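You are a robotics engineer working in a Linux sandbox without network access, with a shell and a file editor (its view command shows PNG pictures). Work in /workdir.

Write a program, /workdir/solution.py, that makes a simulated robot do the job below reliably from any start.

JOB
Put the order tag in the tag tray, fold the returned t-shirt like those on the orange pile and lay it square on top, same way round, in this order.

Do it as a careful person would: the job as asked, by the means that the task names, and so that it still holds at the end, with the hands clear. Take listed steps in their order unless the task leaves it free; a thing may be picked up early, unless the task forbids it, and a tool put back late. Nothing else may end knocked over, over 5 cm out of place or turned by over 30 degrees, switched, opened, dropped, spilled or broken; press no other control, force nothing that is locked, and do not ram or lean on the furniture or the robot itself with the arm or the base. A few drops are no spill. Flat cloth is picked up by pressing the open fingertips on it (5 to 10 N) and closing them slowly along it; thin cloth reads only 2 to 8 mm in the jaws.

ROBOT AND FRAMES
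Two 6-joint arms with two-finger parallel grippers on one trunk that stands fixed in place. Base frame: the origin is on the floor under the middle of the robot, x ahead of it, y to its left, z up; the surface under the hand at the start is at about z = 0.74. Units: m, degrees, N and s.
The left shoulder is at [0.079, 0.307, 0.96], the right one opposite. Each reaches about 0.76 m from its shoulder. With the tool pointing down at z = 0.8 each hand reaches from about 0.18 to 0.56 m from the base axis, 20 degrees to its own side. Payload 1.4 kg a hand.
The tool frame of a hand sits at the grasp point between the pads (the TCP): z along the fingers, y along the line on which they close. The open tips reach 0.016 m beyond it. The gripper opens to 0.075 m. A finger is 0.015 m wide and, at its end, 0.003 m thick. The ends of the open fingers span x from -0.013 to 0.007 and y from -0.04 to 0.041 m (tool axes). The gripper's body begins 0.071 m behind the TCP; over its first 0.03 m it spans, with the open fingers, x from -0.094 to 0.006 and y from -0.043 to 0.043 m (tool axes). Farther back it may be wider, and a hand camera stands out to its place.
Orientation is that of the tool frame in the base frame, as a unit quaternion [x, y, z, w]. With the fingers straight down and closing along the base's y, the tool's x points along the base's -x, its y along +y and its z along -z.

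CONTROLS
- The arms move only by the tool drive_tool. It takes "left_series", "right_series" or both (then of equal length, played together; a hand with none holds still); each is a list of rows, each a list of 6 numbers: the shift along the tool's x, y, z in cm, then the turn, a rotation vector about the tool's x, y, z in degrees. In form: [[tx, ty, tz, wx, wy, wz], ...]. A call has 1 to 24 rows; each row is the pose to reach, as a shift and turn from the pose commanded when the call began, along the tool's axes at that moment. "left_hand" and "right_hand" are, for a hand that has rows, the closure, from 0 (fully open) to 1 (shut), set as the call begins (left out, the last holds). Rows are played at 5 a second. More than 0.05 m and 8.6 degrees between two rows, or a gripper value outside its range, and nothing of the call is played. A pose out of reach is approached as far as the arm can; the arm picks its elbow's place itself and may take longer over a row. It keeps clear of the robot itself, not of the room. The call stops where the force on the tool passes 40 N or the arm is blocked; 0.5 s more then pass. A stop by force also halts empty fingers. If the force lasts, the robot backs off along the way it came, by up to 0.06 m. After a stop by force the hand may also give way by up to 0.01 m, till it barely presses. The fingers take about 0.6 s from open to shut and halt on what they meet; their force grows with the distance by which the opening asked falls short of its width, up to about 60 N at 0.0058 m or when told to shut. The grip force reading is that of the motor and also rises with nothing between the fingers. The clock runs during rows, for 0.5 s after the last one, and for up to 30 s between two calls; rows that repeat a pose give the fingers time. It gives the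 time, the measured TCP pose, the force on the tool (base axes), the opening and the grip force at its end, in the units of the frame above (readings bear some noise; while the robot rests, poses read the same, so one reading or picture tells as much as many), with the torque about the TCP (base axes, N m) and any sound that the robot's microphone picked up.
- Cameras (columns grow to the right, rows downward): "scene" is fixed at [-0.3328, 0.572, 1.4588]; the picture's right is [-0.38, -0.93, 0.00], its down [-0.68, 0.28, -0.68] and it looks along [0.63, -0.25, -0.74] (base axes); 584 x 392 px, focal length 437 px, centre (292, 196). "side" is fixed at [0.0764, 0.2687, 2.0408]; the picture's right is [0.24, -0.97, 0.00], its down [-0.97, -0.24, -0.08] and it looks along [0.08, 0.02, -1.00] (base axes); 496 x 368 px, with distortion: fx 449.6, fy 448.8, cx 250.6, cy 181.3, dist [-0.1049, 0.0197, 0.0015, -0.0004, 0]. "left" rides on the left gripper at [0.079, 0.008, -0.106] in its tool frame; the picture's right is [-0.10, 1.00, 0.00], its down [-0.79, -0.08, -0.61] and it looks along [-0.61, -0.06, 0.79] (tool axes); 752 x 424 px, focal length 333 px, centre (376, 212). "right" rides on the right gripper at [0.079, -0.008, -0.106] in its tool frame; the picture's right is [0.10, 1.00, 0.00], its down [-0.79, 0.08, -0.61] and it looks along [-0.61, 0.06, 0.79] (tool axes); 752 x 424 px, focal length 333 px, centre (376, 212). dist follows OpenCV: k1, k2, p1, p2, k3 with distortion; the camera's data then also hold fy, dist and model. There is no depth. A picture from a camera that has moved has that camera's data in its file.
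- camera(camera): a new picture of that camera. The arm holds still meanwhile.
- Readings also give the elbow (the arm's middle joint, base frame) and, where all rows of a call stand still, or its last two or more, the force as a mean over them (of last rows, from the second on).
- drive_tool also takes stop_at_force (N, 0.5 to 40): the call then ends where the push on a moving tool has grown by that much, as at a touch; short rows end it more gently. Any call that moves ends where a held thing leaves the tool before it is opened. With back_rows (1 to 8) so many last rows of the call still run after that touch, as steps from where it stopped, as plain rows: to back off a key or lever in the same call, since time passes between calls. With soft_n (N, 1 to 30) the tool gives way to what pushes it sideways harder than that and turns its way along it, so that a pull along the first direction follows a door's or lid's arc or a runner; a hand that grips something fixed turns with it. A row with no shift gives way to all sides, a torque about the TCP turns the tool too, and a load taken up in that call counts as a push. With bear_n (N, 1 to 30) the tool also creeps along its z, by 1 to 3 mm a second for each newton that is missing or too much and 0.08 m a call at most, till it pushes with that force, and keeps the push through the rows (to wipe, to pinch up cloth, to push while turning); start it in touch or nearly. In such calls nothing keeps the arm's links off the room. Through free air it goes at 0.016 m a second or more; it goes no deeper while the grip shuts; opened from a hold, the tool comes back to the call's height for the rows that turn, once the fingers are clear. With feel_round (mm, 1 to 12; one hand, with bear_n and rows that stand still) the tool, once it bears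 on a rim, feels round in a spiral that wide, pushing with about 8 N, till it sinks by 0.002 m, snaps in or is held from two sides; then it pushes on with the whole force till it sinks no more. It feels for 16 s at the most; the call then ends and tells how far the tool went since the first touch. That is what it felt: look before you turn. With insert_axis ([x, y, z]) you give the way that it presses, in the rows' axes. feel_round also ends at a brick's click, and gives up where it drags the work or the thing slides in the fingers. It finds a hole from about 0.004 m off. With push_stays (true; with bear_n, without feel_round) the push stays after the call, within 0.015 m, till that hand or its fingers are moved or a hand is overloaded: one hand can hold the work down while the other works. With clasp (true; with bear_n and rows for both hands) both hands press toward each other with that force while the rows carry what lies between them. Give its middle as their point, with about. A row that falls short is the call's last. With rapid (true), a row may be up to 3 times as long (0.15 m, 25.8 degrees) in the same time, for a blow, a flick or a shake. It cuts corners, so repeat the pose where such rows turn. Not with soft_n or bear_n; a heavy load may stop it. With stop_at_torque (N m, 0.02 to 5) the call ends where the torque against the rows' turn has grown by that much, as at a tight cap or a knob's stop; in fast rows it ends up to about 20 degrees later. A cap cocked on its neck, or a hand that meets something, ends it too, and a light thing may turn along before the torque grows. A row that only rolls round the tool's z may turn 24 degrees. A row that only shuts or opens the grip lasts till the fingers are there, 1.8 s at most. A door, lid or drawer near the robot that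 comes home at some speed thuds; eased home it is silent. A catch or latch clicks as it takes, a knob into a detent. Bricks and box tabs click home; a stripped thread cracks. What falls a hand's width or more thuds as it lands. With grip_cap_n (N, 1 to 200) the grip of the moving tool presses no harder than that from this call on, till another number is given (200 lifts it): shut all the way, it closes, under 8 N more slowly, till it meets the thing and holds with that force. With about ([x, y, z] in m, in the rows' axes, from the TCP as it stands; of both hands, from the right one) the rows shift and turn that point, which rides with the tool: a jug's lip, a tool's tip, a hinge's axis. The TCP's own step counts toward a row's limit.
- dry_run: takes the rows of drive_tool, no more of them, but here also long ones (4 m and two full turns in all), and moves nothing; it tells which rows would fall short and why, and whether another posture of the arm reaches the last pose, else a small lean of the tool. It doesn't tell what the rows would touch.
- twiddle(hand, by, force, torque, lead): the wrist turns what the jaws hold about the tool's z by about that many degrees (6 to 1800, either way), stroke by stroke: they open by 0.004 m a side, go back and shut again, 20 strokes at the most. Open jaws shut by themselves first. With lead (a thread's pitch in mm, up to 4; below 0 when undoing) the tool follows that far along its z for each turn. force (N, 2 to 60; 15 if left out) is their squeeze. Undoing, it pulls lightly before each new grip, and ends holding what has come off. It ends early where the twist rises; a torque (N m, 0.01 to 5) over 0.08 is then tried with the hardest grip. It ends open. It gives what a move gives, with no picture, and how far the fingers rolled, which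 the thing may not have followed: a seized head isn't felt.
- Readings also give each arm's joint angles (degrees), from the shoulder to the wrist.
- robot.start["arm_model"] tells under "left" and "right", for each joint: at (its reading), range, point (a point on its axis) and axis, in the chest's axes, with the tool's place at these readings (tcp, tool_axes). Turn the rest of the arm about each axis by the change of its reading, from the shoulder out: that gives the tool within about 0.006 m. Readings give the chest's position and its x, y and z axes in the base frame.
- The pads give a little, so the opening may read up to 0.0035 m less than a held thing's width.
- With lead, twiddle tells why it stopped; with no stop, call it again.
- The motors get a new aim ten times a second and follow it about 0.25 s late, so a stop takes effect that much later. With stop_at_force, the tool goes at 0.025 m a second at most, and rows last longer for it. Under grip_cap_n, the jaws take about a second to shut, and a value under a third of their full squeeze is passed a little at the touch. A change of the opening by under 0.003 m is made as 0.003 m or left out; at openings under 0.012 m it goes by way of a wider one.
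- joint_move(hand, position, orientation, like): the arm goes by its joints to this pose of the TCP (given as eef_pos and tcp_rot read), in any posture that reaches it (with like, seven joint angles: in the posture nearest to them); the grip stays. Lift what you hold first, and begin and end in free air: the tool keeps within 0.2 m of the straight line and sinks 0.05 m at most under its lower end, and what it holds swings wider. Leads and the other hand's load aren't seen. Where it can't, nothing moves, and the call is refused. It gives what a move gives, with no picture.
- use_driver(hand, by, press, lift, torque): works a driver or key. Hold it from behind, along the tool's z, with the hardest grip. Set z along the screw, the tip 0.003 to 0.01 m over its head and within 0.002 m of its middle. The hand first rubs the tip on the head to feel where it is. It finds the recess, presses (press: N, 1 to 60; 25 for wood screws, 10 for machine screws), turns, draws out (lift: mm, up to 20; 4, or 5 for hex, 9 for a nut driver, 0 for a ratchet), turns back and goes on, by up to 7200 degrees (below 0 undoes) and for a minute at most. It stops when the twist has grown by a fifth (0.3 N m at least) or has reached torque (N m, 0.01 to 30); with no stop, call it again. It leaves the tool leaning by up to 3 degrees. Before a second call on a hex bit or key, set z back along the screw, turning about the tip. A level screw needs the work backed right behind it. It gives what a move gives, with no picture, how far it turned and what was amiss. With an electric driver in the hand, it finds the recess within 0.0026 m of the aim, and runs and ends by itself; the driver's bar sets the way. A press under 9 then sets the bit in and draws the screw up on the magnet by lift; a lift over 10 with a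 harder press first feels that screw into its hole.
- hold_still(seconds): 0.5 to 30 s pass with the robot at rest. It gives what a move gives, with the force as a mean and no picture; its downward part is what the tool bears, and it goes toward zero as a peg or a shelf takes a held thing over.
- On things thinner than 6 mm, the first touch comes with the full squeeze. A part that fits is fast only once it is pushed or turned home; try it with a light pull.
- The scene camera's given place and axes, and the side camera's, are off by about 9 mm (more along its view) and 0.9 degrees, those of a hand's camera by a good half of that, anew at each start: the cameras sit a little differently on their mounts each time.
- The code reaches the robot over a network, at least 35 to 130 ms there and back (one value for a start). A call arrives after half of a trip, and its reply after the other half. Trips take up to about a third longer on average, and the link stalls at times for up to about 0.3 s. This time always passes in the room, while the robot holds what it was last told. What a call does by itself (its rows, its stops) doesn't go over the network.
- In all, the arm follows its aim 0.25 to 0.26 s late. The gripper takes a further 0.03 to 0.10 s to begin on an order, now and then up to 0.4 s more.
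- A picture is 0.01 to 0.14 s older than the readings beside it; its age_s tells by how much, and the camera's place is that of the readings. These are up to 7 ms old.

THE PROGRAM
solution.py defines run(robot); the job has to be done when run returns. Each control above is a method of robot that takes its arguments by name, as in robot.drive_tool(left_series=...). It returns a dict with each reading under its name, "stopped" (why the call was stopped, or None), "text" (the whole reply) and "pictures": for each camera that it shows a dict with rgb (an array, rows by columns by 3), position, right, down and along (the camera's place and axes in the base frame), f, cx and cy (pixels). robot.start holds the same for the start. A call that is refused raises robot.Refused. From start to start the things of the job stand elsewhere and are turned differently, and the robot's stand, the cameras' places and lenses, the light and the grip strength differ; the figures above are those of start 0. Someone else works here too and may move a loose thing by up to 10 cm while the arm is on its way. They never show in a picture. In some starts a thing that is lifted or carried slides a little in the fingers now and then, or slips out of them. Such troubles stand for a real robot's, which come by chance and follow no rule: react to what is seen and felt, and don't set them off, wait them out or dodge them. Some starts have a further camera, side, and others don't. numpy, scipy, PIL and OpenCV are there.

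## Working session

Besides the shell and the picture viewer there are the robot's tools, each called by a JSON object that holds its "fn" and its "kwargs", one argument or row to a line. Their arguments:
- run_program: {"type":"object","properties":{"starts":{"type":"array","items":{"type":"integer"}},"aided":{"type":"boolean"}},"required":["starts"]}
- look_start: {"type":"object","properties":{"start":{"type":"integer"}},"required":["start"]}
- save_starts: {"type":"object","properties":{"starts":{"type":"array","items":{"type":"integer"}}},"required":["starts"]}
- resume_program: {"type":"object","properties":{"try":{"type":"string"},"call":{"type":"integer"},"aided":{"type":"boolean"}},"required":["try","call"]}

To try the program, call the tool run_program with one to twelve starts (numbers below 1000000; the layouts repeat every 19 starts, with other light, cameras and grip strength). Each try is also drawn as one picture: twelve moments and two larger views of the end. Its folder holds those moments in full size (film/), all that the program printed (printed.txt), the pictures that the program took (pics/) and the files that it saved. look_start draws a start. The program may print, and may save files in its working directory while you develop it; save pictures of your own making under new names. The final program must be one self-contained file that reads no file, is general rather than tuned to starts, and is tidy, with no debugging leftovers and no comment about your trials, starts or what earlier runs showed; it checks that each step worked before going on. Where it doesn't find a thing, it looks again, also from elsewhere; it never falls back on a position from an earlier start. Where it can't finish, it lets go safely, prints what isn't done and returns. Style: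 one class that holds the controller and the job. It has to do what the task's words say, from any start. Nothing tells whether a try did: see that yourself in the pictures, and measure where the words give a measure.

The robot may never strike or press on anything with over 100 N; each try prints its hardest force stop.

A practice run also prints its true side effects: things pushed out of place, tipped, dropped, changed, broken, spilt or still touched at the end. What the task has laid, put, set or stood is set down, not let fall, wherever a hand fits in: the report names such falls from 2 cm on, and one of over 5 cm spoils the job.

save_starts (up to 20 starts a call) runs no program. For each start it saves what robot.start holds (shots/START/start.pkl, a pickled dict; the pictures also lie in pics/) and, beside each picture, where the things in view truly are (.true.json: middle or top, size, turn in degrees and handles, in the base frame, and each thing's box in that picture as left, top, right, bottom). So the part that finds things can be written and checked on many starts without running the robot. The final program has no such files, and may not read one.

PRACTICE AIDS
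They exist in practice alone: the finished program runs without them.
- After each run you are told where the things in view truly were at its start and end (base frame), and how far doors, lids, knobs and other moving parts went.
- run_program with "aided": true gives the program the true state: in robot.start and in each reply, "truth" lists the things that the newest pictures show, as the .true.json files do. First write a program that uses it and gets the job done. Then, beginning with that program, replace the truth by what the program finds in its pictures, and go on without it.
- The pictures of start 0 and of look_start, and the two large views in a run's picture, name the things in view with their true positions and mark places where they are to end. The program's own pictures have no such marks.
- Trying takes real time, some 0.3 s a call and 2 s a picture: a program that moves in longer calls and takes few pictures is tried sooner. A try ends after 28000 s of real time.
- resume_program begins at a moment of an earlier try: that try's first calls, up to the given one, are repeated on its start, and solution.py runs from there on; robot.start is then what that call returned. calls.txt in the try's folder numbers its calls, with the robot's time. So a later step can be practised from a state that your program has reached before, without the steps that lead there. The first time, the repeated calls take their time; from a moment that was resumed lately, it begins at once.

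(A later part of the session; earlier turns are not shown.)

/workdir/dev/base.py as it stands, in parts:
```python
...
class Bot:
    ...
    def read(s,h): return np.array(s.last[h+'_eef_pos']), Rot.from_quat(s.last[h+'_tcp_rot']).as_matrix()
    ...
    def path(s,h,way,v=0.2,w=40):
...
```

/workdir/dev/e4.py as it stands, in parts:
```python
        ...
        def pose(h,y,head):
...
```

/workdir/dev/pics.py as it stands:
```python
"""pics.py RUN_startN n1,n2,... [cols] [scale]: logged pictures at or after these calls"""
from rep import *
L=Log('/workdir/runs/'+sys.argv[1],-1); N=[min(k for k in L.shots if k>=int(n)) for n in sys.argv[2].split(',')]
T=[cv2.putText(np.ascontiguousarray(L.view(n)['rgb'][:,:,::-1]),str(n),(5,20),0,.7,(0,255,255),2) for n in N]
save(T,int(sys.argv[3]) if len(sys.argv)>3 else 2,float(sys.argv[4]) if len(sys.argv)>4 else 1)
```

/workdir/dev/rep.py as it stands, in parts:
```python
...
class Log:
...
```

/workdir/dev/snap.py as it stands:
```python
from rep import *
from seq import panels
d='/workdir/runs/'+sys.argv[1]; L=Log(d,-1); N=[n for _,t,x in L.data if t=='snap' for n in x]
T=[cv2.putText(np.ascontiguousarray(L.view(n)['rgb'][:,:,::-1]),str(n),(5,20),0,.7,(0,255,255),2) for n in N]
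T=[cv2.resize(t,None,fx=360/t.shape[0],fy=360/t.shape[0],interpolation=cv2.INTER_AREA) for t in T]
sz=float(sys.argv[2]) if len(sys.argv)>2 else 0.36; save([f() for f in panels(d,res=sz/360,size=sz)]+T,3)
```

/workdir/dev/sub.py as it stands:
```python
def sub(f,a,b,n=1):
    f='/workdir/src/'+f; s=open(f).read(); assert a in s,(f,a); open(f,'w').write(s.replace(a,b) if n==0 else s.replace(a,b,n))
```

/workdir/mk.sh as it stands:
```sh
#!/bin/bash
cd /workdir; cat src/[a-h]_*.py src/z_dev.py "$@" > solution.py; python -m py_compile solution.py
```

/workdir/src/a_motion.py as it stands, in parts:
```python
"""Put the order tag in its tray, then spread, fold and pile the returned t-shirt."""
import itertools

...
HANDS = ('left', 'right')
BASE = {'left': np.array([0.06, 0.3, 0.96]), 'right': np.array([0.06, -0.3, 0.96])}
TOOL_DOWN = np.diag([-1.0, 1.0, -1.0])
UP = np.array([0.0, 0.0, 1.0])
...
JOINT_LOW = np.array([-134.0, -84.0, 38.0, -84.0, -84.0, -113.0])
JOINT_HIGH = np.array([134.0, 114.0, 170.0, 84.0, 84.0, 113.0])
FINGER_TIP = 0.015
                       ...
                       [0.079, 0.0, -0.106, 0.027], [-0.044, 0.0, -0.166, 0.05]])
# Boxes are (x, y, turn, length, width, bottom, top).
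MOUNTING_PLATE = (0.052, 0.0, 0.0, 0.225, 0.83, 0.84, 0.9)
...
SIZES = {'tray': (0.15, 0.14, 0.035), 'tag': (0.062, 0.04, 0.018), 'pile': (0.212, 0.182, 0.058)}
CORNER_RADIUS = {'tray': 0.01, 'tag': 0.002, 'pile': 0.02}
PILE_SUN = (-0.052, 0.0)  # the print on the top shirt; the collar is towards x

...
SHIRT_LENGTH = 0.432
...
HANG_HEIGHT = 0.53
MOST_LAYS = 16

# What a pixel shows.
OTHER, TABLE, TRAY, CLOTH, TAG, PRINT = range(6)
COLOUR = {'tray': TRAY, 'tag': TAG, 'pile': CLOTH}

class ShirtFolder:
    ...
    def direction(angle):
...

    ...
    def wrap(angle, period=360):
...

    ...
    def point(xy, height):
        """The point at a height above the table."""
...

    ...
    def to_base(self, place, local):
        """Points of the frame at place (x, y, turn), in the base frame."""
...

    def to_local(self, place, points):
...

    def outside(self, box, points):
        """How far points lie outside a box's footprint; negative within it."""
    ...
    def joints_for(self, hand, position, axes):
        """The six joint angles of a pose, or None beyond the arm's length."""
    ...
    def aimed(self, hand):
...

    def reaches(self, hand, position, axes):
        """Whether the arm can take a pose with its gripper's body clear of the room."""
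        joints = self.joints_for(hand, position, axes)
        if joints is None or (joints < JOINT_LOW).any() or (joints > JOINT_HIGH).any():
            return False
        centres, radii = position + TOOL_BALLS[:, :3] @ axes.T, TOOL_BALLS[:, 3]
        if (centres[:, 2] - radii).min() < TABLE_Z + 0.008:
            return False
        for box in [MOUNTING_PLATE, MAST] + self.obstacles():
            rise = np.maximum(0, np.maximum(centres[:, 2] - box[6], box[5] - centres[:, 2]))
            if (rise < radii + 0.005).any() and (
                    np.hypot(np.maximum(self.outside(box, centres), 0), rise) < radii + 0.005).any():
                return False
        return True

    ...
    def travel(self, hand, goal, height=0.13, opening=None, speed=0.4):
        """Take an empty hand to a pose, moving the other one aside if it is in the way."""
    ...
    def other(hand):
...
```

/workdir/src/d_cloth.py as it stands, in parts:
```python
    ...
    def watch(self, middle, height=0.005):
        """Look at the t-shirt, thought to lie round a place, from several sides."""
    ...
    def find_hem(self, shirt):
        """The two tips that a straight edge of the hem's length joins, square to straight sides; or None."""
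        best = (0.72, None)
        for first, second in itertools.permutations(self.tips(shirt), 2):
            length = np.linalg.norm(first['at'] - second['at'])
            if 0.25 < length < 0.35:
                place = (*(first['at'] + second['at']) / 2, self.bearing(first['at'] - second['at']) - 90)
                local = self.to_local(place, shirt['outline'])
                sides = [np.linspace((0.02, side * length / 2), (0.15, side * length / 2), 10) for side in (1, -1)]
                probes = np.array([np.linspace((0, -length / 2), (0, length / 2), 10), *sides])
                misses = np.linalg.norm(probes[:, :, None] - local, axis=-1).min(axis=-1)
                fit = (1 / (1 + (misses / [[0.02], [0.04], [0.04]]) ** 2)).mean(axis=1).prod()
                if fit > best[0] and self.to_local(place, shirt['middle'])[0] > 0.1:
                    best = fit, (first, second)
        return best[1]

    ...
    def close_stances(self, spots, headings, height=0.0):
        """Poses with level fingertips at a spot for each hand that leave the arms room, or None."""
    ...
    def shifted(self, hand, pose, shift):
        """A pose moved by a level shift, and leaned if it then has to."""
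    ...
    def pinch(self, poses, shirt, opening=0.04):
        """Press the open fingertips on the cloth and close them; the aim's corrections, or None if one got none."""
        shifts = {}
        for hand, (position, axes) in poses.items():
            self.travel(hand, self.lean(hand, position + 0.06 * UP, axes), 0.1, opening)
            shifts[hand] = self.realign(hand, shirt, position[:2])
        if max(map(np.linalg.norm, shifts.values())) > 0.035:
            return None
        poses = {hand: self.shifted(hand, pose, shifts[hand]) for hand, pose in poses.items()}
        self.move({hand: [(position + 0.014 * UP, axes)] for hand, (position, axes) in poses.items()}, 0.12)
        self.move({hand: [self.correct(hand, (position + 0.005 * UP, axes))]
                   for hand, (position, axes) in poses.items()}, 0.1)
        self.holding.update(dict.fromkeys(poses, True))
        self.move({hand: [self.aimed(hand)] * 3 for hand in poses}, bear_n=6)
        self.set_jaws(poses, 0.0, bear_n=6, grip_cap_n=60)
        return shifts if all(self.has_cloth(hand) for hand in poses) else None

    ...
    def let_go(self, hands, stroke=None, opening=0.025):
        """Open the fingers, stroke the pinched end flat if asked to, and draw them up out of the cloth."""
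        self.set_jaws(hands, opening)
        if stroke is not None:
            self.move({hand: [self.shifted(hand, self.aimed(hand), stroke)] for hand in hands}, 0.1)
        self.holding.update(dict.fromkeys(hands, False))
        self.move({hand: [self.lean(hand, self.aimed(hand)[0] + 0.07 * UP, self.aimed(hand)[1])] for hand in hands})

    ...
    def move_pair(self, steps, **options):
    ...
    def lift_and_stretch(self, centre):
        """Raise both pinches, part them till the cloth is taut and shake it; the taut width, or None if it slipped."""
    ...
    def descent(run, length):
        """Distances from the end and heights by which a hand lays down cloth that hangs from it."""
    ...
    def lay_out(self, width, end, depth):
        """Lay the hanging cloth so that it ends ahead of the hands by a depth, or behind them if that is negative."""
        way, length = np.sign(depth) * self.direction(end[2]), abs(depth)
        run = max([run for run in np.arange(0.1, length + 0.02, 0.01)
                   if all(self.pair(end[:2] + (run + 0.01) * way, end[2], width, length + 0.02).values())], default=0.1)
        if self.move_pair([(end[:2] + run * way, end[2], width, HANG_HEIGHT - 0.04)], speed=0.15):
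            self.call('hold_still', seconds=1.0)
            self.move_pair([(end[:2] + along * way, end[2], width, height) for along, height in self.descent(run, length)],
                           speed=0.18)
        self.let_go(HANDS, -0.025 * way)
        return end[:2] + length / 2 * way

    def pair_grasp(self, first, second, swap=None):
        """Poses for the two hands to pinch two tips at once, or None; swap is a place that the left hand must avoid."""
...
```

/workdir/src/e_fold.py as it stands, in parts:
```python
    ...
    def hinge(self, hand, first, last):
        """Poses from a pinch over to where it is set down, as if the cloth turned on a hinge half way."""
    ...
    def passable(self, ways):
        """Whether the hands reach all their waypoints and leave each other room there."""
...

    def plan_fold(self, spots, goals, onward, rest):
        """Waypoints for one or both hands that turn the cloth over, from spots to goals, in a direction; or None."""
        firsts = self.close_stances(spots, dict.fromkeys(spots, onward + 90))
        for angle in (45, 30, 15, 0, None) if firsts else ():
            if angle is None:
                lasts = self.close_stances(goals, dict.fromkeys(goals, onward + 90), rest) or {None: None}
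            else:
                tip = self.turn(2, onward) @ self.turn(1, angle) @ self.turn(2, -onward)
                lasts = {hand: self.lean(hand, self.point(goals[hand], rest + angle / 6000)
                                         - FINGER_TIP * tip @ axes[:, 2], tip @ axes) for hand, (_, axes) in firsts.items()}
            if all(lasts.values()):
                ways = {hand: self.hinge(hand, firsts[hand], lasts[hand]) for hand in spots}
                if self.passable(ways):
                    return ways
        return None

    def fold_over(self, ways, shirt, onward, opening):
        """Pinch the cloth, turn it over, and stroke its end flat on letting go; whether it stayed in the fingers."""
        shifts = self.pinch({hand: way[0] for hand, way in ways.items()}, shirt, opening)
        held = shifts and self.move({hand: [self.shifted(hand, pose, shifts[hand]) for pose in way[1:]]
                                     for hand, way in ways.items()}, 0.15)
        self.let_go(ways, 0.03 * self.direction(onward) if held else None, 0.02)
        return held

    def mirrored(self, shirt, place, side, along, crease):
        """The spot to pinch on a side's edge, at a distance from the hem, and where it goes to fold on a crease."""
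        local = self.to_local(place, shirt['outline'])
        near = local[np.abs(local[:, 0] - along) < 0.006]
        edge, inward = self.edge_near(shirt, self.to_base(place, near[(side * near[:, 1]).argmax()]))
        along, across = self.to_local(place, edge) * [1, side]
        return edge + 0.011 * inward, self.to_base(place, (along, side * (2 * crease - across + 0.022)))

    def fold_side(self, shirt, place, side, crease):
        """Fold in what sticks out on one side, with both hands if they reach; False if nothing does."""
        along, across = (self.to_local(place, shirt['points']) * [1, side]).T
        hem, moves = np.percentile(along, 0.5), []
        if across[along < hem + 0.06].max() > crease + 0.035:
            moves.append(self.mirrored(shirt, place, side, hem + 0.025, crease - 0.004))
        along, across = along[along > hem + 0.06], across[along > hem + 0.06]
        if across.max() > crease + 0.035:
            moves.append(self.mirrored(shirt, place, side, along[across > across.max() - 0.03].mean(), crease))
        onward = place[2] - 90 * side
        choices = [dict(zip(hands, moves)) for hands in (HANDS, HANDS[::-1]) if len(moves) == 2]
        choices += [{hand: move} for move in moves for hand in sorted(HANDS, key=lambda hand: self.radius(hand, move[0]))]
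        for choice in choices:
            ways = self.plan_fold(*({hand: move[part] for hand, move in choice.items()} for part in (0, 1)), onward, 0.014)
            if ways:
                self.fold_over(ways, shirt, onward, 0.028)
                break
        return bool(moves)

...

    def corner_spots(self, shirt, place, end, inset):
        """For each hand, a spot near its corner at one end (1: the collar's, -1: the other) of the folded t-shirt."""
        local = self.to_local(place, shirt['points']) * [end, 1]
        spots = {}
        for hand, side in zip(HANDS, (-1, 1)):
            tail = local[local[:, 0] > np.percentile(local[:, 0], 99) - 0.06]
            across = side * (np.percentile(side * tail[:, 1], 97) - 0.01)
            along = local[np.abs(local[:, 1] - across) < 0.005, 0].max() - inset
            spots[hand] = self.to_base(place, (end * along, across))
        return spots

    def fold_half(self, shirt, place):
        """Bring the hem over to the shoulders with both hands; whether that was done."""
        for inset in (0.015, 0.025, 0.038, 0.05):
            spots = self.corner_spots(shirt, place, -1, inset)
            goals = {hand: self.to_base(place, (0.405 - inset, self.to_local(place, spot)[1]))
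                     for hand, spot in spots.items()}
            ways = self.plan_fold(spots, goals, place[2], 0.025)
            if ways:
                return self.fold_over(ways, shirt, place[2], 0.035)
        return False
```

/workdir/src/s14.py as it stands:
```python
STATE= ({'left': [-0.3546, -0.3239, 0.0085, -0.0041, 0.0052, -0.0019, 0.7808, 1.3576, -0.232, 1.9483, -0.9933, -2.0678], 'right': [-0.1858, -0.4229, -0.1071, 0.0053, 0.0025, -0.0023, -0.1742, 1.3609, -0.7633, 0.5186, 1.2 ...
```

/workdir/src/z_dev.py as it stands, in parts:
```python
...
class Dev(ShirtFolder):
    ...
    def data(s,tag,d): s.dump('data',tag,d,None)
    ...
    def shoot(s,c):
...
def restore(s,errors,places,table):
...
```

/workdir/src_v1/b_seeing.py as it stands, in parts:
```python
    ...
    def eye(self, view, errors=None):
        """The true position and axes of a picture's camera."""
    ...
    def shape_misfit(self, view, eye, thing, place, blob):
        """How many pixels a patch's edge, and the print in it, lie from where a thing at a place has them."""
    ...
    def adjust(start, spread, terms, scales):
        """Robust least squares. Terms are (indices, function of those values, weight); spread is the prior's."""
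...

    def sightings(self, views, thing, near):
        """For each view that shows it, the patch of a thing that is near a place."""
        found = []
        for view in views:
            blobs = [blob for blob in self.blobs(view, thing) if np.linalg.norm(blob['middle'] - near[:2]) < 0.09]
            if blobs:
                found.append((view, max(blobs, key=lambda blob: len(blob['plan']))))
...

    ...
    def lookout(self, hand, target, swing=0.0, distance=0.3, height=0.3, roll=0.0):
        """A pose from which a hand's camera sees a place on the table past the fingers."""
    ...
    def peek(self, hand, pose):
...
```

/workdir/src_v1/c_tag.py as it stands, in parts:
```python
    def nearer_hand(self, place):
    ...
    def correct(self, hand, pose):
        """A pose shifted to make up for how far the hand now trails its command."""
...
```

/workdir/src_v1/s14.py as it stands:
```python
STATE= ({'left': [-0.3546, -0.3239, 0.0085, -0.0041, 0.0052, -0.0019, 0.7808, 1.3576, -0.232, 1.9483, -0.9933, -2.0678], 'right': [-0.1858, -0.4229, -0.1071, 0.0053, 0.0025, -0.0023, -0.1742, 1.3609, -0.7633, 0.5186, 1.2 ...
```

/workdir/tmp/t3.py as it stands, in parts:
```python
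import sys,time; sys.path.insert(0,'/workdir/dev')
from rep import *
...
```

View /workdir/tmp/m.png

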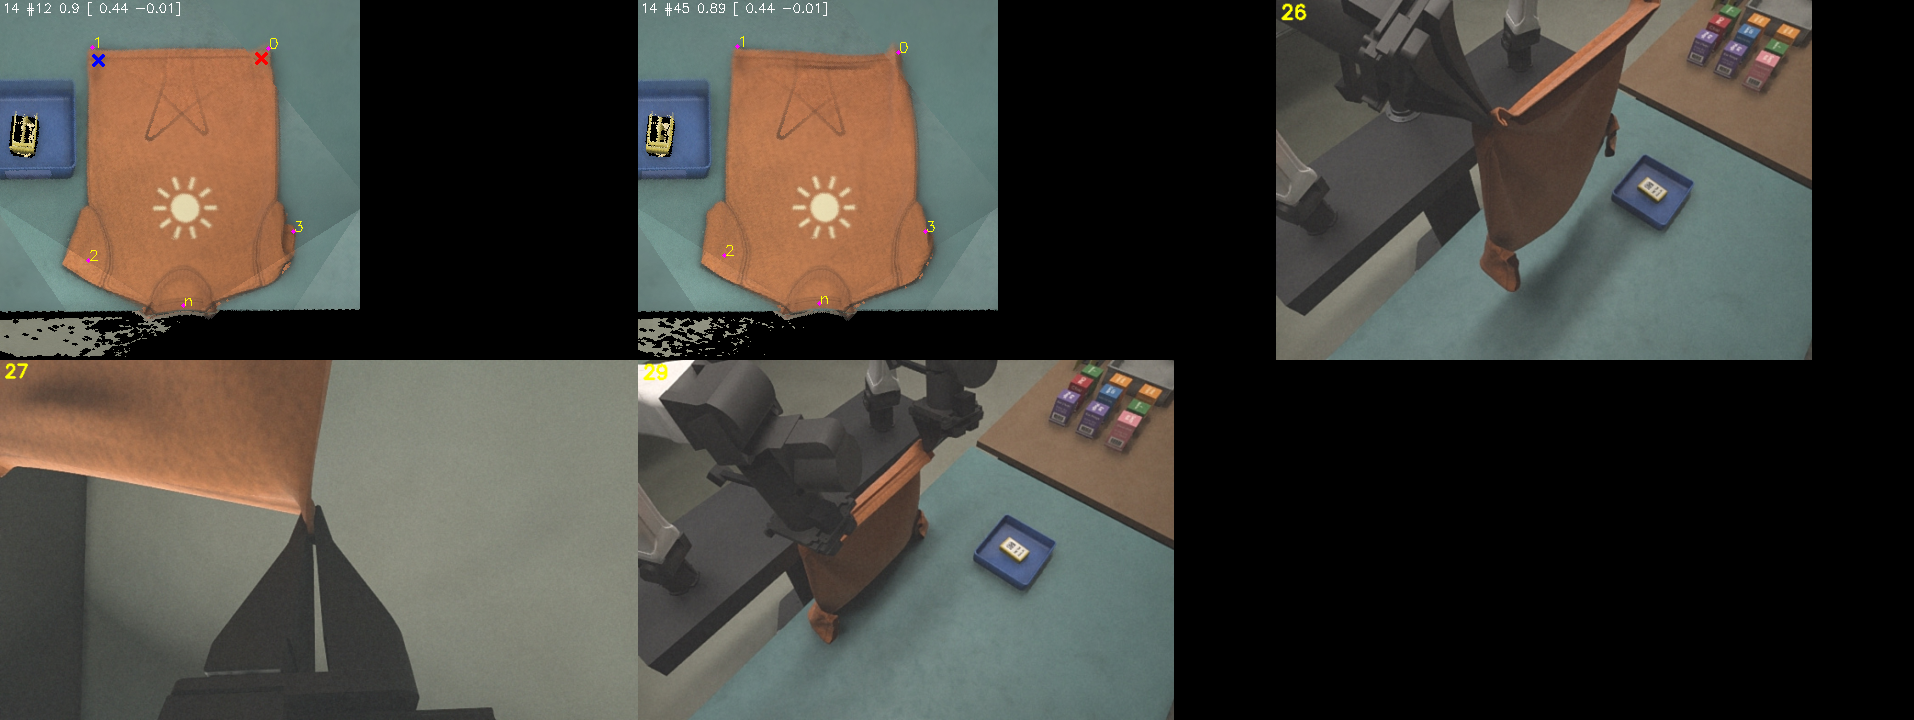

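```bash
cd /workdir && cat > /tmp/t.py <<'E'
import sys; sys.path.insert(0,'/workdir/dev')
from sub import sub
sub('d_cloth.py',"best = (0.72, None)","best = (0.6, None)")
sub('d_cloth.py',"""        poses = {hand: self.shifted(hand, pose, shifts[hand]) for hand, pose in poses.items()}
""","""        # Leaning fingers slide forward as they bear down, so they start a little short.
        poses = {hand: self.shifted(hand, pose, shifts[hand] - 0.018 * pose[1][:2, 2]) for hand, pose in poses.items()}
""")
E
python /tmp/t.py; cat > src/x8.py <<'E'
def snap(s,*c): s.data('snap',[s.shoot(x)['n'] for x in c])
def main(s):
    restore(s,*STATE); mid=np.array([0.44,0.0]); end=np.array([0.63,-0.01]); way=np.array([-1.0,0])
    for var in ('double','double','edge'):
        sh=s.watch(mid); hem=s.find_hem(sh)
        if not s.pinch(s.pair_grasp(*hem),sh): s.let_go(HANDS); continue
        w=s.lift_and_stretch(sh['middle']); P=lambda x,h:((x,-0.01),0,w,h)
        if var=='double':
            s.move_pair([P(0.5,0.45),P(0.24,0.18)],speed=0.18); snap(s,'scene')
            s.move_pair([P(0.3,0.36),P(0.3,0.49),P(0.22,0.48)],speed=0.18); snap(s,'scene')
            s.move_pair([P(0.22,0.43),P(0.41,0.23),P(0.605,0.028),P(0.63,0.02)],speed=0.18)
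        if var=='edge':
            s.move_pair([P(0.2,0.5),P(0.2,0.3)],speed=0.15); snap(s,'scene')
            s.move_pair([P(0.3,0.12),P(0.4,0.05)],speed=0.15)
            s.move_pair([P(0.605,0.028),P(0.63,0.02)],speed=0.18)
        s.let_go(HANDS,-0.025*way)
    s.watch(mid)
E
./mk.sh src/s14.py src/x8.py
```

```text
(no output)
```

{"fn": "resume_program", "kwargs": {
  "try": "022_start14",
  "call": 208,
  "aided": true
}}

```text
start 14: the program ran to its end; ended at 416 s after 80 calls; force stops 0; side effects: none; picture: runs/024_start14/film.png
truly, at the start (base frame, m): order tag middle [0.307, 0.264, 0.749], turned -46.0 degrees; tray top [0.52, 0.24, 0.744], turned -90.0 degrees; returned t-shirt middle [0.52, -0.15, 0.762], its own corners (two of the hem, then the upper outer ends) [[0.465, -0.158, 0.743], [0.525, -0.146, 0.742], [0.533, -0.219, 0.741], [0.51, -0.027, 0.741]], the middle of its top edge [0.574, -0.13, 0.742], 22% lying open; tag tray middle [0.52, 0.24, 0.757], turned -90.0 degrees; folded orange t-shirt middle [0.431, -0.463, 0.792], turned -66.0 degrees; folded orange t-shirt middle [0.437, -0.473, 0.771], turned -65.0 degrees; folded orange t-shirt middle [0.44, -0.463, 0.75], turned -68.0 degrees
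truly, at the end (base frame, m): order tag middle [0.518, 0.245, 0.753], turned -96.0 degrees; tray top [0.52, 0.24, 0.744], turned -90.0 degrees; returned t-shirt middle [0.454, -0.033, 0.745], its own corners (two of the hem, then the upper outer ends) [[0.668, -0.145, 0.744], [0.672, 0.104, 0.747], [0.351, 0.143, 0.741], [0.367, -0.186, 0.741]], the middle of its top edge [0.25, -0.031, 0.742], 89% lying open; folded orange t-shirt middle [0.431, -0.463, 0.792], turned -66.0 degrees; folded orange t-shirt middle [0.437, -0.473, 0.771], turned -65.0 degrees; folded orange t-shirt middle [0.44, -0.463, 0.75], turned -68.0 degrees; ear plug box middle [0.38, 0.773, 0.783], turned -88.0 degrees
```

```bash
cd /workdir/dev && export OMP_NUM_THREADS=1 && cat ../runs/024_start14/trace.txt | cut -c1-200; python snap.py 024_start14 0.6
```

```text
[12] t=308/11 shirt area 0.139 open 0.9
[20] t=321/38 pinch left [0.631 0.13 ] shift [-7.  0.] miss [ 7. -3. -4.] tilt 36 w 0.002
[20] t=321/38 pinch right [ 0.633 -0.14 ] shift [-8. -1.] miss [ 1.  2. -0.] tilt 36 w 0.002
[46] t=360/138 shirt area 0.136 open 0.89
[54] t=377/174 pinch left [0.635 0.123] shift [-8.  4.] miss [ 9. -3. -2.] tilt 36 w 0.002
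[54] t=377/174 pinch right [ 0.632 -0.142] shift [-10.   1.] miss [ 8.  3. -3.] tilt 36 w 0.004
[80] t=415/270 shirt area 0.135 open 0.89
[80] t=415/270 Traceback (most recent call last):
  File "solution.py", line 1315, in run
    try: main(s)
         ~~~~^^^
  File "solution.py", line 1327, in main
    if not s.pinch(s.pair_grasp(*hem),sh): s.let_go(HANDS); continue
                   ~~~~~~~~~~~~^^^^^^
TypeError: <run_path>.ShirtFolder.pair_grasp() argument after * must be an iterable, not NoneType

[80] t=415/270 end
```

View /workdir/tmp/m.png

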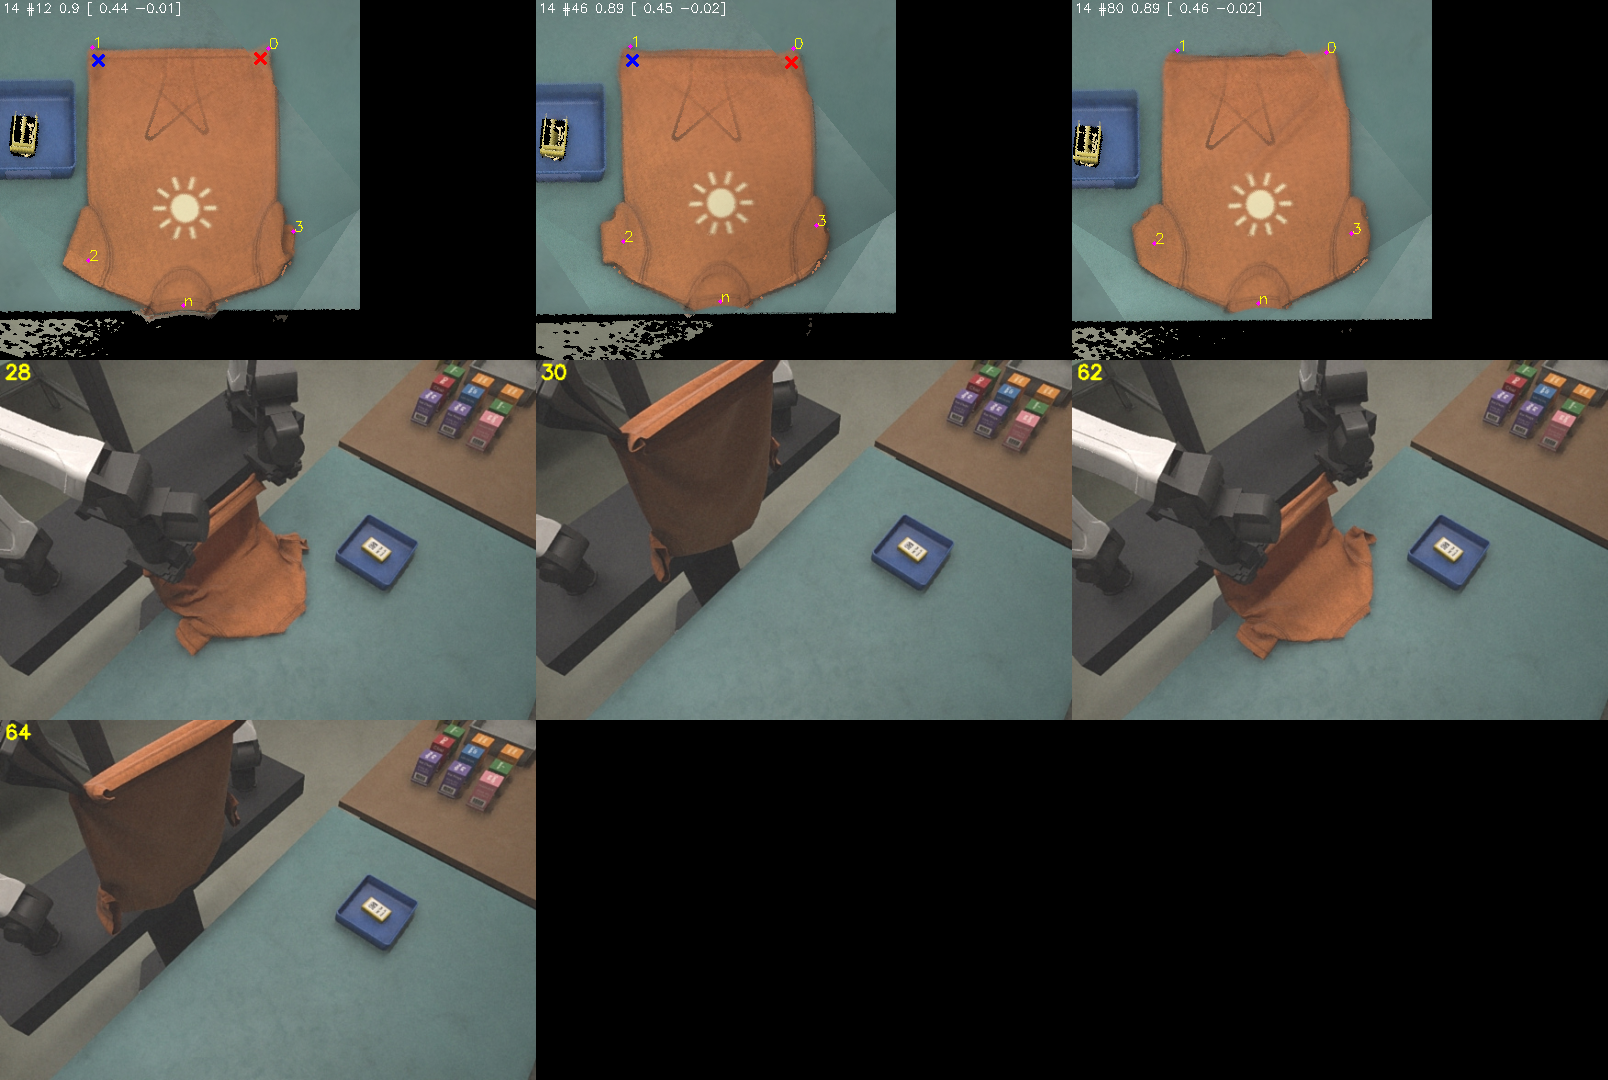

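```bash
cd /workdir/dev && export OMP_NUM_THREADS=1 && python -c "
from rep import *
for r in('016','017','018','019','021','022'):
    L=Log('/workdir/runs/%s_start14'%r,-1); print(r,[(x.get('tag',''),round(x['truth']['top_z']-.74,3),round(x['truth']['centre'][2]-.74,3)) for n,t,x in L.data if t=='shirt'])
print([x['truth'] for n,t,x in L.data if t=='shirt'][-1])
"; python pics.py 022_start14 109,116,135,142; grep -c . ../runs/022_start14/calls.txt
```

```text
016 [('laid', 0.024, 0.004), ('hem', 0.044, 0.005), ('sleeve', 0.043, 0.007), ('hem', 0.043, 0.008), ('sleeve', 0.043, 0.009)]
017 [('packet', 0.072, 0.017)]
018 [('packet', 0.056, 0.015)]
019 [('packet', 0.056, 0.015), ('flipped', 0.039, 0.015), ('flipped', 0.04, 0.011)]
021 [('', 0.038, 0.008), ('', 0.035, 0.005), ('', 0.034, 0.007), ('', 0.041, 0.007), ('', 0.042, 0.009), ('', 0.045, 0.01), ('', 0.045, 0.01)]
022 [('', 0.038, 0.008), ('', 0.031, 0.005), ('', 0.023, 0.005), ('', 0.039, 0.007), ('', 0.041, 0.008), ('', 0.055, 0.014)]
{'name': 'returned t-shirt', 'centre': [0.347, -0.014, 0.754], 'corners': [[0.265, 0.082, 0.772], [0.265, -0.111, 0.765], [0.431, -0.104, 0.762], [0.435, 0.075, 0.759]], 'top_z': 0.795, 'own_corners': [[0.275, -0.046, 0.79], [0.283, 0.028, 0.778], [0.308, 0.013, 0.754], [0.362, -0.066, 0.761]], 'lies_open': 0.25, 'neck': [0.25, -0.015, 0.742]}
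310
```

View /workdir/tmp/m.png

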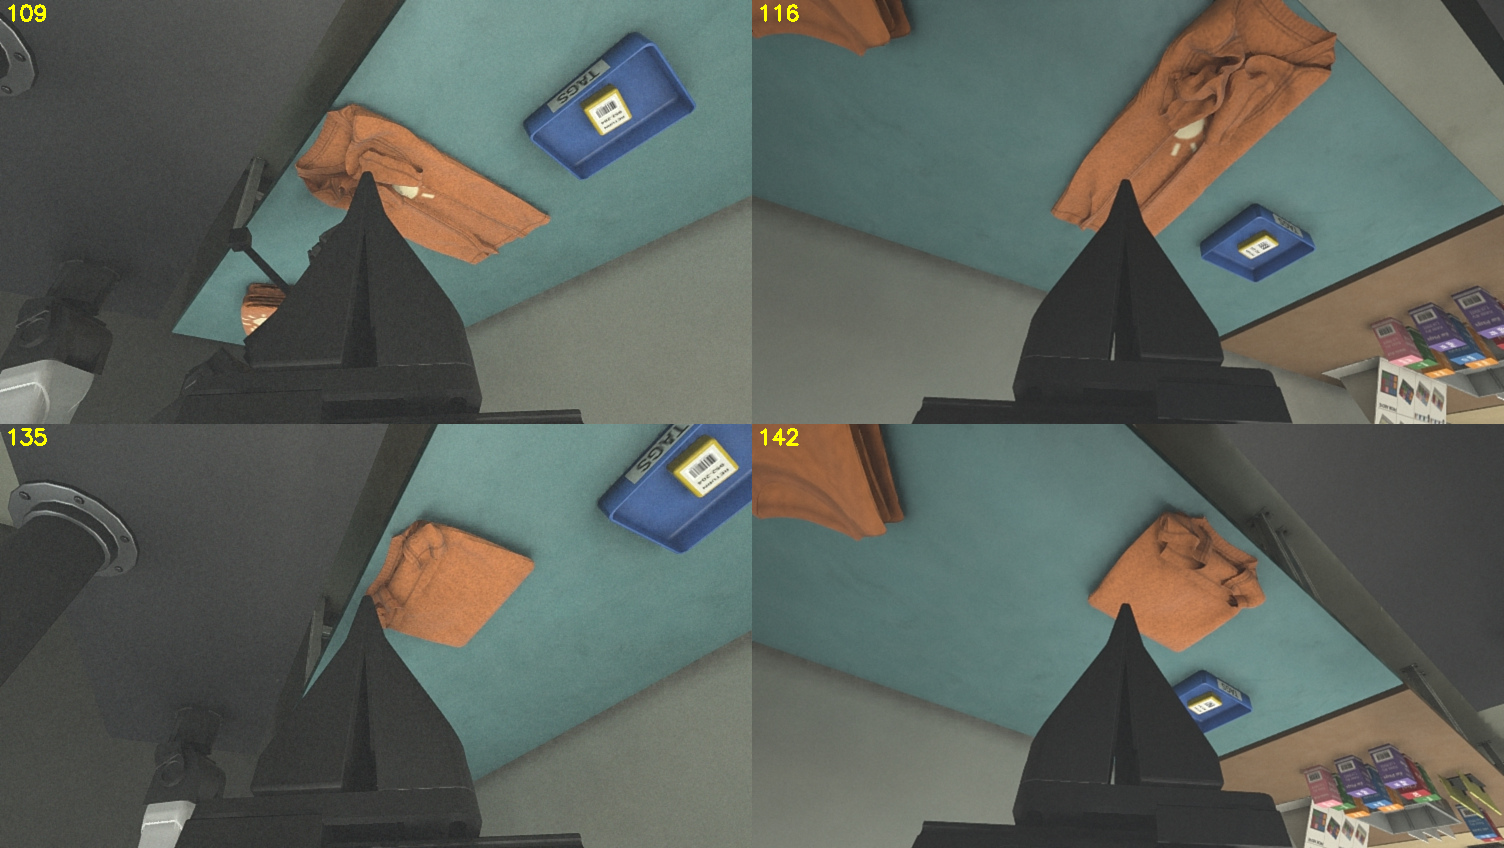

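```bash
cd /workdir && cat > src/f_pile.py <<'E'

    # ---------------------------------------------------------- sliding the pile

    def track_pile(self, hands=None):
        """Find the pile again near where it is thought to be."""
        guess = self.places['pile']
        for attempt in range(1, 4):
            views = [self.peek(hand, self.lookout(hand, guess, swing * attempt, 0.14, 0.32, -2 * swing))
                     for hand in hands or [self.nearer_hand(guess)] for swing in (-10, 10)]
            terms = [(np.arange(3), lambda place, view=view, eye=self.eye(view), blob=blob:
                      self.shape_misfit(view, eye, 'pile', place, blob), 1.0)
                     for view, blob in self.sightings(views, 'pile', guess, 0.16)]
            if len(terms) >= 2:
                fits = [self.adjust(guess + [0, 0, turn], np.array([0.05, 0.05, 60]), terms, np.geomspace(40, 4, 9))
                        for turn in (0, -20, 20)]
                self.places['pile'] = max(fits, key=lambda place: sum(
                    (1 / (1 + (misfit(place) / 2) ** 2)).sum() for _, misfit, _ in terms))
                return views
        raise RuntimeError('the pile is not to be seen')

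    @functools.cached_property
    def push_attitudes(self):
        """Tool axes, best first, in which only the shut fingertips lead along x, each with the TCP's offset."""
        options, normals = [], np.r_[self.direction(np.array([-10, 10])), np.zeros((1, 2))]
        for lean, towards, roll in itertools.product(range(6, 55, 6), range(-80, 81, 20), range(0, 360, 15)):
            axes = self.turn(2, towards) @ self.turn(1, -lean) @ self.turn(2, roll) @ TOOL_DOWN
            end, body = FINGER_END @ axes.T, FINGER_BODY @ axes.T
            lead, floor = end[end[:, 0].argmax()], end[:, 2].min()
            gap = ((lead - body) @ normals).min()
            if gap > 0.002 and lead[2] - floor < 0.01 and body[:, 2].min() - floor > 0.004:
                options.append((min(gap, 0.02) - 0.5 * (lead[2] - floor) - 1e-4 * lean, axes,
                                np.array([-lead[0], -lead[1], 0.005 - floor])))
        return [option[1:] for option in sorted(options, key=lambda option: -option[0])]

    def push_poses(self, hand, spots, normal, check):
        """Poses, all in one attitude, with the fingertips leading along a normal at the spots; or None."""
        turn = self.turn(2, normal)
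        for axes, offset in self.push_attitudes:
            poses = [(self.point(spot, 0) + turn @ offset, turn @ axes) for spot in spots]
            if all(check(hand, *pose) for pose in poses):
                return poses
        return None

    @functools.cached_property
    def push_reach(self):
        """How far from its shoulder a hand can push, for normals every ten degrees off the arm's direction."""
        reach = np.zeros(37)
        for index in range(19):
            for radius in np.arange(0.7, 0.2, -0.015):
                if self.push_poses('left', [BASE['left'][:2] + (radius, 0)], 10 * index, self.within_joints):
                    reach[index] = reach[36 - index] = radius
                    break
        return reach

    @functools.cached_property
    def push_moves(self):
        """Pushes in the pile's frame, as rows: contact, normal, the fingertips' stroke, and the pile's shift and turn."""
        rows = []
        for normal, offset, slant, length in itertools.product(
                (0, 90, 180, 270), (-0.07, -0.045, -0.02, 0.0, 0.02, 0.045, 0.07), (-15, 0, 15), (0.02, 0.045, 0.08)):
            depth, span = PILE_FOOT / 2 if normal % 180 == 0 else PILE_FOOT[::-1] / 2
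            start = np.array([-depth, offset * span / 0.1])
            stroke, place, contact = length * self.direction(slant), np.zeros(3), start.copy()
            for _ in range(8):
                # Quasi-static pushing: the force keeps within the friction cone, and the tip slides if it has to.
                step, lever = self.to_local((0, 0, place[2]), stroke / 8), np.array([-contact[1], contact[0]])
                mobility = np.eye(2) + np.outer(lever, lever) / PILE_GYRATION ** 2
                force = np.linalg.solve(mobility, step)
                force = np.array([1.0, np.clip(force[1] / force[0], -PUSH_FRICTION, PUSH_FRICTION)])
                force *= step[0] / (mobility @ force)[0]
                contact[1] += step[1] - (mobility @ force)[1]
                place = np.r_[self.to_base(place, force), place[2] + np.degrees(lever @ force / PILE_GYRATION ** 2)]
            if abs(place[2]) < 24 and abs(contact[1]) < span - 0.012:
                frame = (0, 0, normal)
                rows.append([*self.to_base(frame, start), normal + place[2] / 2, *self.to_base(frame, stroke),
                             *self.to_base(frame, place[:2]), place[2]])
        return np.array(rows)

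    @staticmethod
    def spots_of(places, local):
        """Points given in the frames of many places, in the base frame."""
        turn, local = np.exp(1j * np.radians(places[..., 2])), np.asarray(local)
        spots = places[..., 0] + 1j * places[..., 1] + turn * (local[..., 0] + 1j * local[..., 1])
        return np.stack([spots.real, spots.imag], axis=-1)

    def push_margin(self, hand, places, moves):
        """How far within a hand's reach pushes are, at these places of the pile."""
        margins = []
        for share in (-0.2, 1.0):
            spots = self.spots_of(places, moves[..., :2] + share * moves[..., 3:5])
            away = spots - BASE[hand][:2]
            off = (places[..., 2] + moves[..., 2] - np.degrees(np.arctan2(away[..., 1], away[..., 0]))) % 360
            margins += [np.interp(off, np.arange(0, 361, 10), self.push_reach) - 0.01 - self.radius(hand, spots),
                        self.radius(hand, spots) - 0.22, self.outside(MOUNTING_PLATE, spots) - 0.09]
        return np.minimum.reduce(margins)

    def plan_pushes(self, miss, boxes):
        """First pushes, best first, of short series that bring the pile to where it misses least, clear of boxes."""
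        moves = self.push_moves
        rim = PILE_FOOT / 2 * np.array([(x, y) for x in (-1, -0.5, 0, 0.5, 1) for y in (-1, -0.5, 0, 0.5, 1)
                                        if 1 in (abs(x), abs(y))])
        backs = moves[:, :2] - self.direction(moves[:, 2]).T * np.array([0.02, 0.06])[:, None, None]
        places, firsts, costs, ranked = self.places['pile'][None], np.array([-1]), np.zeros(1), []

        def cramping(places):
            spots = self.spots_of(places[:, None], rim)
            room = np.minimum.reduce([-self.outside(self.table, spots)] + [self.outside(box, spots) for box in boxes])
            return np.maximum(0.025 - room.min(axis=1), 0)

        allowed = cramping(places)[0] + 0.003
        for _ in range(12):
            margin = np.maximum(*(self.push_margin(hand, places[:, None], moves) for hand in HANDS))
            for box, back in itertools.product(boxes, backs):
                margin[self.outside(box, self.spots_of(places[:, None], back)) < 0.025] = -1
            old, move = np.nonzero(margin > 0)
            firsts = np.where(firsts[old] < 0, move, firsts[old])
            costs = costs[old] + PUSH_COST + 0.3 * np.maximum(0.03 - margin[old, move], 0)
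            places = np.c_[self.spots_of(places[old], moves[move, 5:7]), places[old, 2] + moves[move, 7]]
            totals = costs + miss(places)
            order = np.argsort(totals)
            cells = np.round(places[order] / [0.012, 0.012, 6]) @ [1, 1e3, 1e6]
            order = order[np.sort(np.unique(cells, return_index=True)[1])][:1500]
            order = order[cramping(places[order]) <= allowed][:300]
            places, firsts, costs = places[order], firsts[order], costs[order]
            ranked += zip(totals[order], firsts)
            if not len(order) or costs.min() > min(ranked)[0]:
                break
        now = miss(self.places['pile'][None])[0]
        return [moves[first] for first in dict.fromkeys(first for total, first in sorted(ranked) if total < now)]

    def push_pile(self, move):
        """Make a push with the shut fingertips against the lowest shirt; False if no hand can."""
        place = self.places['pile']
        contact, normal = self.to_base(place, move[:2]), place[2] + move[2]
        stroke, back = self.to_base((0, 0, place[2]), move[3:5]), -0.03 * self.direction(normal)
        for hand in sorted(HANDS, key=lambda hand: -self.push_margin(hand, place, move)):
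            poses = self.push_poses(hand, [contact + back, contact, contact + 1.1 * stroke], normal, self.reaches)
            above = poses and self.lean(hand, poses[0][0] + 0.09 * UP, poses[0][1])
            if above:
                self.travel(hand, above, 0.15, 0.0)
                if (self.move({hand: [(poses[0][0] + 0.015 * UP, poses[0][1])]}, 0.12)
                        and self.move({hand: [self.correct(hand, poses[0])]}, 0.08)):
                    self.move({hand: [self.correct(hand, pose) for pose in poses[1:]]}, 0.07)
                    self.places['pile'] = np.r_[self.to_base(place, move[5:7]), place[2] + move[7]]
                position, axes = self.aimed(hand)
                self.move({hand: [self.lean(hand, position + np.r_[back, rise], axes) for rise in (0.01, 0.1)]}, 0.15)
                return True
        return False

    def slide_pile(self, miss, enough, boxes):
        """Push the pile along, looking after each push, till its place misses by little enough; what it then misses."""
        for _ in range(MOST_PUSHES):
            if miss(self.places['pile'][None])[0] <= enough:
                break
            if not any(map(self.push_pile, self.plan_pushes(miss, boxes)[:12])):
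                break
            self.track_pile()
        return miss(self.places['pile'][None])[0]

    # -------------------------------------------------------------------- piling

    def beyond_both_hands(self, places):
        """By how much places of the pile are too far off, or too much turned, for both hands to lay on it."""
        excess = [self.radius(hand, self.spots_of(places, (along, side * 0.075))) - reach
                  for hand, side in zip(HANDS, (1, -1)) for along, reach in ((0.125, 0.73), (-0.105, 0.66))]
        excess += [0.08 - self.outside(MOUNTING_PLATE, self.spots_of(places, (-0.105, side * 0.075))) for side in (1, -1)]
        excess.append(0.003 * (np.abs(self.wrap(places[:, 2])) - 50))
        return np.maximum(np.maximum.reduce(excess), 0)

    def plan_carry(self, shirt, place):
        """Waypoints that take the folded t-shirt by the corners of its fold, hang it and lay it on the pile; or None."""
        pile, top = self.places['pile'], SIZES['pile'][2]
        spots = self.corner_spots(shirt, place, -1, 0.005, 0.016)
        firsts = self.close_stances(spots, dict.fromkeys(HANDS, place[2] + 90))
        if not firsts:
            return None
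        fold = self.to_local(place, list(spots.values()))
        length = SHIRT_LENGTH - fold[:, 0].mean()
        across = dict(zip(HANDS, -fold[:, 1] * (1 + 0.004 / np.ptp(fold[:, 1]))))
        ends = {hand: self.to_base(pile, (0.004 - length / 2, across[hand])) for hand in HANDS}
        back, ahead = np.r_[self.direction(place[2]), 0], np.r_[self.direction(pile[2]), 0]
        turn = self.turn(2, pile[2] - place[2] - 180)
        for outward in (0, 10, 20, 30, 45):
            ways = {}
            for hand, side in zip(HANDS, (1, -1)):
                position, axes = firsts[hand]
                ways[hand] = [firsts[hand]] + [self.lean(hand, position + along * back + height * UP, axes) for along, height in (
                    (0.005, 0.03), (0.05, 0.11), (0.12, 0.19), (0.13, length + top + 0.03))]
                axes = self.turn(2, pile[2]) @ self.turn(0, -side * outward) @ self.turn(2, -pile[2]) @ turn @ axes
                for along, height in [(length + 0.01, length + 0.025)] + self.descent(length + 0.01, length - 0.015):
                    tip = self.point(ends[hand], top + height - 0.004) + along * ahead
                    pose = self.lean(hand, tip - FINGER_TIP * axes[:, 2], axes)
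                    ways[hand].append(pose and self.lean(hand, tip - FINGER_TIP * pose[1][:, 2], pose[1]))
            if self.passable(ways):
                return ways
        return None

    def carry_to_pile(self, shirt, place):
        """Lay the folded t-shirt on the pile, turning it face up; whether it was let go there."""
        ways = self.plan_carry(shirt, place)
        shifts = ways and self.pinch({hand: way[0] for hand, way in ways.items()}, shirt, 0.05)
        held = shifts and self.move({hand: [self.shifted(hand, pose, (shifts[hand] - shifts[self.other(hand)]) / 2)
                                            for pose in way[1:]] for hand, way in ways.items()}, 0.14)
        if ways:
            self.let_go(HANDS, opening=0.035)
        return bool(held)
E
cat > /tmp/t.py <<'E'
import sys; sys.path.insert(0,'/workdir/dev')
from sub import sub
sub('a_motion.py',"import itertools","import functools\nimport itertools")
sub('a_motion.py',"# Boxes are","""# Corners of the shut fingers' end, and of the fingers where they are widest, in the tool frame.
FINGER_END = np.array([[x, y, 0.016] for x in (-0.013, 0.007) for y in (-0.003, 0.003)])
FINGER_BODY = np.array([[x, y, -0.055] for x in (-0.08, 0.007) for y in (-0.034, 0.034)])
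# Boxes are""")
sub('a_motion.py',"PILE_SUN =","PILE_FOOT = np.array([0.229, 0.189])\nPILE_GYRATION = 0.075  # how far from its middle the table's friction acts on it\nPILE_SUN =")
sub('a_motion.py',"MOST_LAYS = 16\n","MOST_LAYS = 16\nMOST_PUSHES = 24\nPUSH_FRICTION = 0.35\nPUSH_COST = 0.005  # what a push has to gain to be worth it\n")
sub('a_motion.py','''    def reaches(self, hand, position, axes):
        """Whether the arm can take a pose with its gripper's body clear of the room."""
        joints = self.joints_for(hand, position, axes)
        if joints is None or (joints < JOINT_LOW).any() or (joints > JOINT_HIGH).any():
            return False
''','''    def within_joints(self, hand, position, axes):
        joints = self.joints_for(hand, position, axes)
        return joints is not None and (joints > JOINT_LOW).all() and (joints < JOINT_HIGH).all()

    def reaches(self, hand, position, axes):
        """Whether the arm can take a pose with its gripper's body clear of the room."""
        if not self.within_joints(hand, position, axes):
            return False
''')
sub('b_seeing.py',"def sightings(self, views, thing, near):","def sightings(self, views, thing, near, within=0.09):")
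sub('b_seeing.py',"near[:2]) < 0.09]","near[:2]) < within]")
sub('e_fold.py','def corner_spots(self, shirt, place, end, inset):','def corner_spots(self, shirt, place, end, inset, margin):')
sub('e_fold.py','97) - 0.01)','97) - margin)')
sub('e_fold.py','-1, inset)','-1, inset, 0.01)')
s=open('/workdir/src/e_fold.py').read()
a=s.index('    def plan_fold'); b=s.index('    def mirrored')
s=s[:a]+'''    def plan_fold(self, spots, goals, onward, rest):
        """Waypoints that turn the cloth over, from spots to goals, and end with a stroke onward; or None."""
        firsts = self.close_stances(spots, dict.fromkeys(spots, onward + 90))
        stroke = 0.03 * self.direction(onward)
        goals = {hand: goal + stroke for hand, goal in goals.items()}
        for angle in (45, 30, 15, None, 0) if firsts else ():
            if angle is None:
                lasts = self.close_stances(goals, dict.fromkeys(goals, onward + 90), rest) or {None: None}
            else:
                tip = self.turn(2, onward) @ self.turn(1, angle) @ self.turn(2, -onward)
                lasts = {hand: self.lean(hand, self.point(goals[hand], rest + angle / 6000)
                                         - FINGER_TIP * tip @ axes[:, 2], tip @ axes) for hand, (_, axes) in firsts.items()}
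            if all(lasts.values()):
                ways = {hand: self.hinge(hand, firsts[hand], self.shifted(hand, last, -stroke)) + [last]
                        for hand, last in lasts.items()}
                if self.passable(ways):
                    return ways
        return None

    def fold_over(self, ways, shirt, opening):
        """Pinch the cloth, turn it over, and stroke its end flat on letting go; whether it stayed in the fingers."""
        shifts = self.pinch({hand: way[0] for hand, way in ways.items()}, shirt, opening)
        if shifts:
            ways = {hand: [(position + np.r_[shifts[hand], 0], axes) for position, axes in way]
                    for hand, way in ways.items()}
        held = shifts and self.move({hand: way[1:-1] for hand, way in ways.items()}, 0.15)
        self.let_go(ways, held and {hand: way[-1:] for hand, way in ways.items()}, 0.02)
        return bool(held)

'''+s[b:]
s=s.replace("self.fold_over(ways, shirt, onward, 0.028)","self.fold_over(ways, shirt, 0.028)").replace("shirt, place[2], 0.035)","shirt, 0.035)")
open('/workdir/src/e_fold.py','w').write(s)
sub('d_cloth.py','''        if stroke is not None:
            self.move({hand: [self.shifted(hand, self.aimed(hand), stroke)] for hand in hands}, 0.1)
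''','''        if stroke:
            self.move(stroke, 0.1)
''')
sub('d_cloth.py',"        self.let_go(HANDS, -0.025 * way)\n","        self.let_go(HANDS, {hand: [self.shifted(hand, self.aimed(hand), -0.025 * way)] for hand in HANDS})\n")
E
python /tmp/t.py; ./mk.sh src/s14.py src/x7.py
cat > tmp/t4.py <<'E'
import sys,time; sys.path.insert(0,'/workdir/dev')
from rep import *
L=Log('/workdir/runs/022_start14',-1); b=L.b; t=time.time()
print(len(b.push_attitudes),time.time()-t); print(b.push_reach[:19],time.time()-t); print(len(b.push_moves),time.time()-t)
m=b.push_moves; print(m[(np.abs(m[:,1]+0.0945)<1e-3)&(np.abs(m[:,3])<1e-6)&(m[:,4]>0.04)])
E
OMP_NUM_THREADS=1 python tmp/t4.py
```

```text
213 0.0675053596496582
[0.7   0.7   0.7   0.7   0.7   0.7   0.7   0.7   0.685 0.655 0.625 0.595 0.55  0.505 0.475 0.46  0.445 0.43  0.43 ] 0.6000349521636963
248 0.7017967700958252
[[  0.08   -0.095  96.204   0.      0.045  -0.013   0.027  12.408]
 [  0.08   -0.095 101.058   0.      0.08   -0.024   0.046  22.116]
 [  0.052  -0.095  94.291   0.      0.045  -0.014   0.036   8.583]
 [  0.052  -0.095  98.253   0.      0.08   -0.025   0.062  16.506]
 [  0.023  -0.095  92.215   0.      0.045  -0.007   0.043   4.431]
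 [  0.023  -0.095  94.336   0.      0.08   -0.014   0.076   8.671]
 [ -0.     -0.095  90.      0.      0.045   0.      0.045   0.   ]
 [ -0.     -0.095  90.      0.      0.08    0.      0.08    0.   ]
 [ -0.023  -0.095  87.785   0.      0.045   0.007   0.043  -4.431]
 [ -0.023  -0.095  85.664   0.      0.08    0.014   0.076  -8.671]
 [ -0.052  -0.095  85.709   0.      0.045   0.014   0.036  -8.583]
 [ -0.052  -0.095  81.747   0.      0.08    0.025   0.062 -16.506]
 [ -0.08   -0.095  83.796   0.      0.045   0.013   0.027 -12.408]
 [ -0.08   -0.095  78.942   0.      0.08    0.024   0.046 -22.116]]
```

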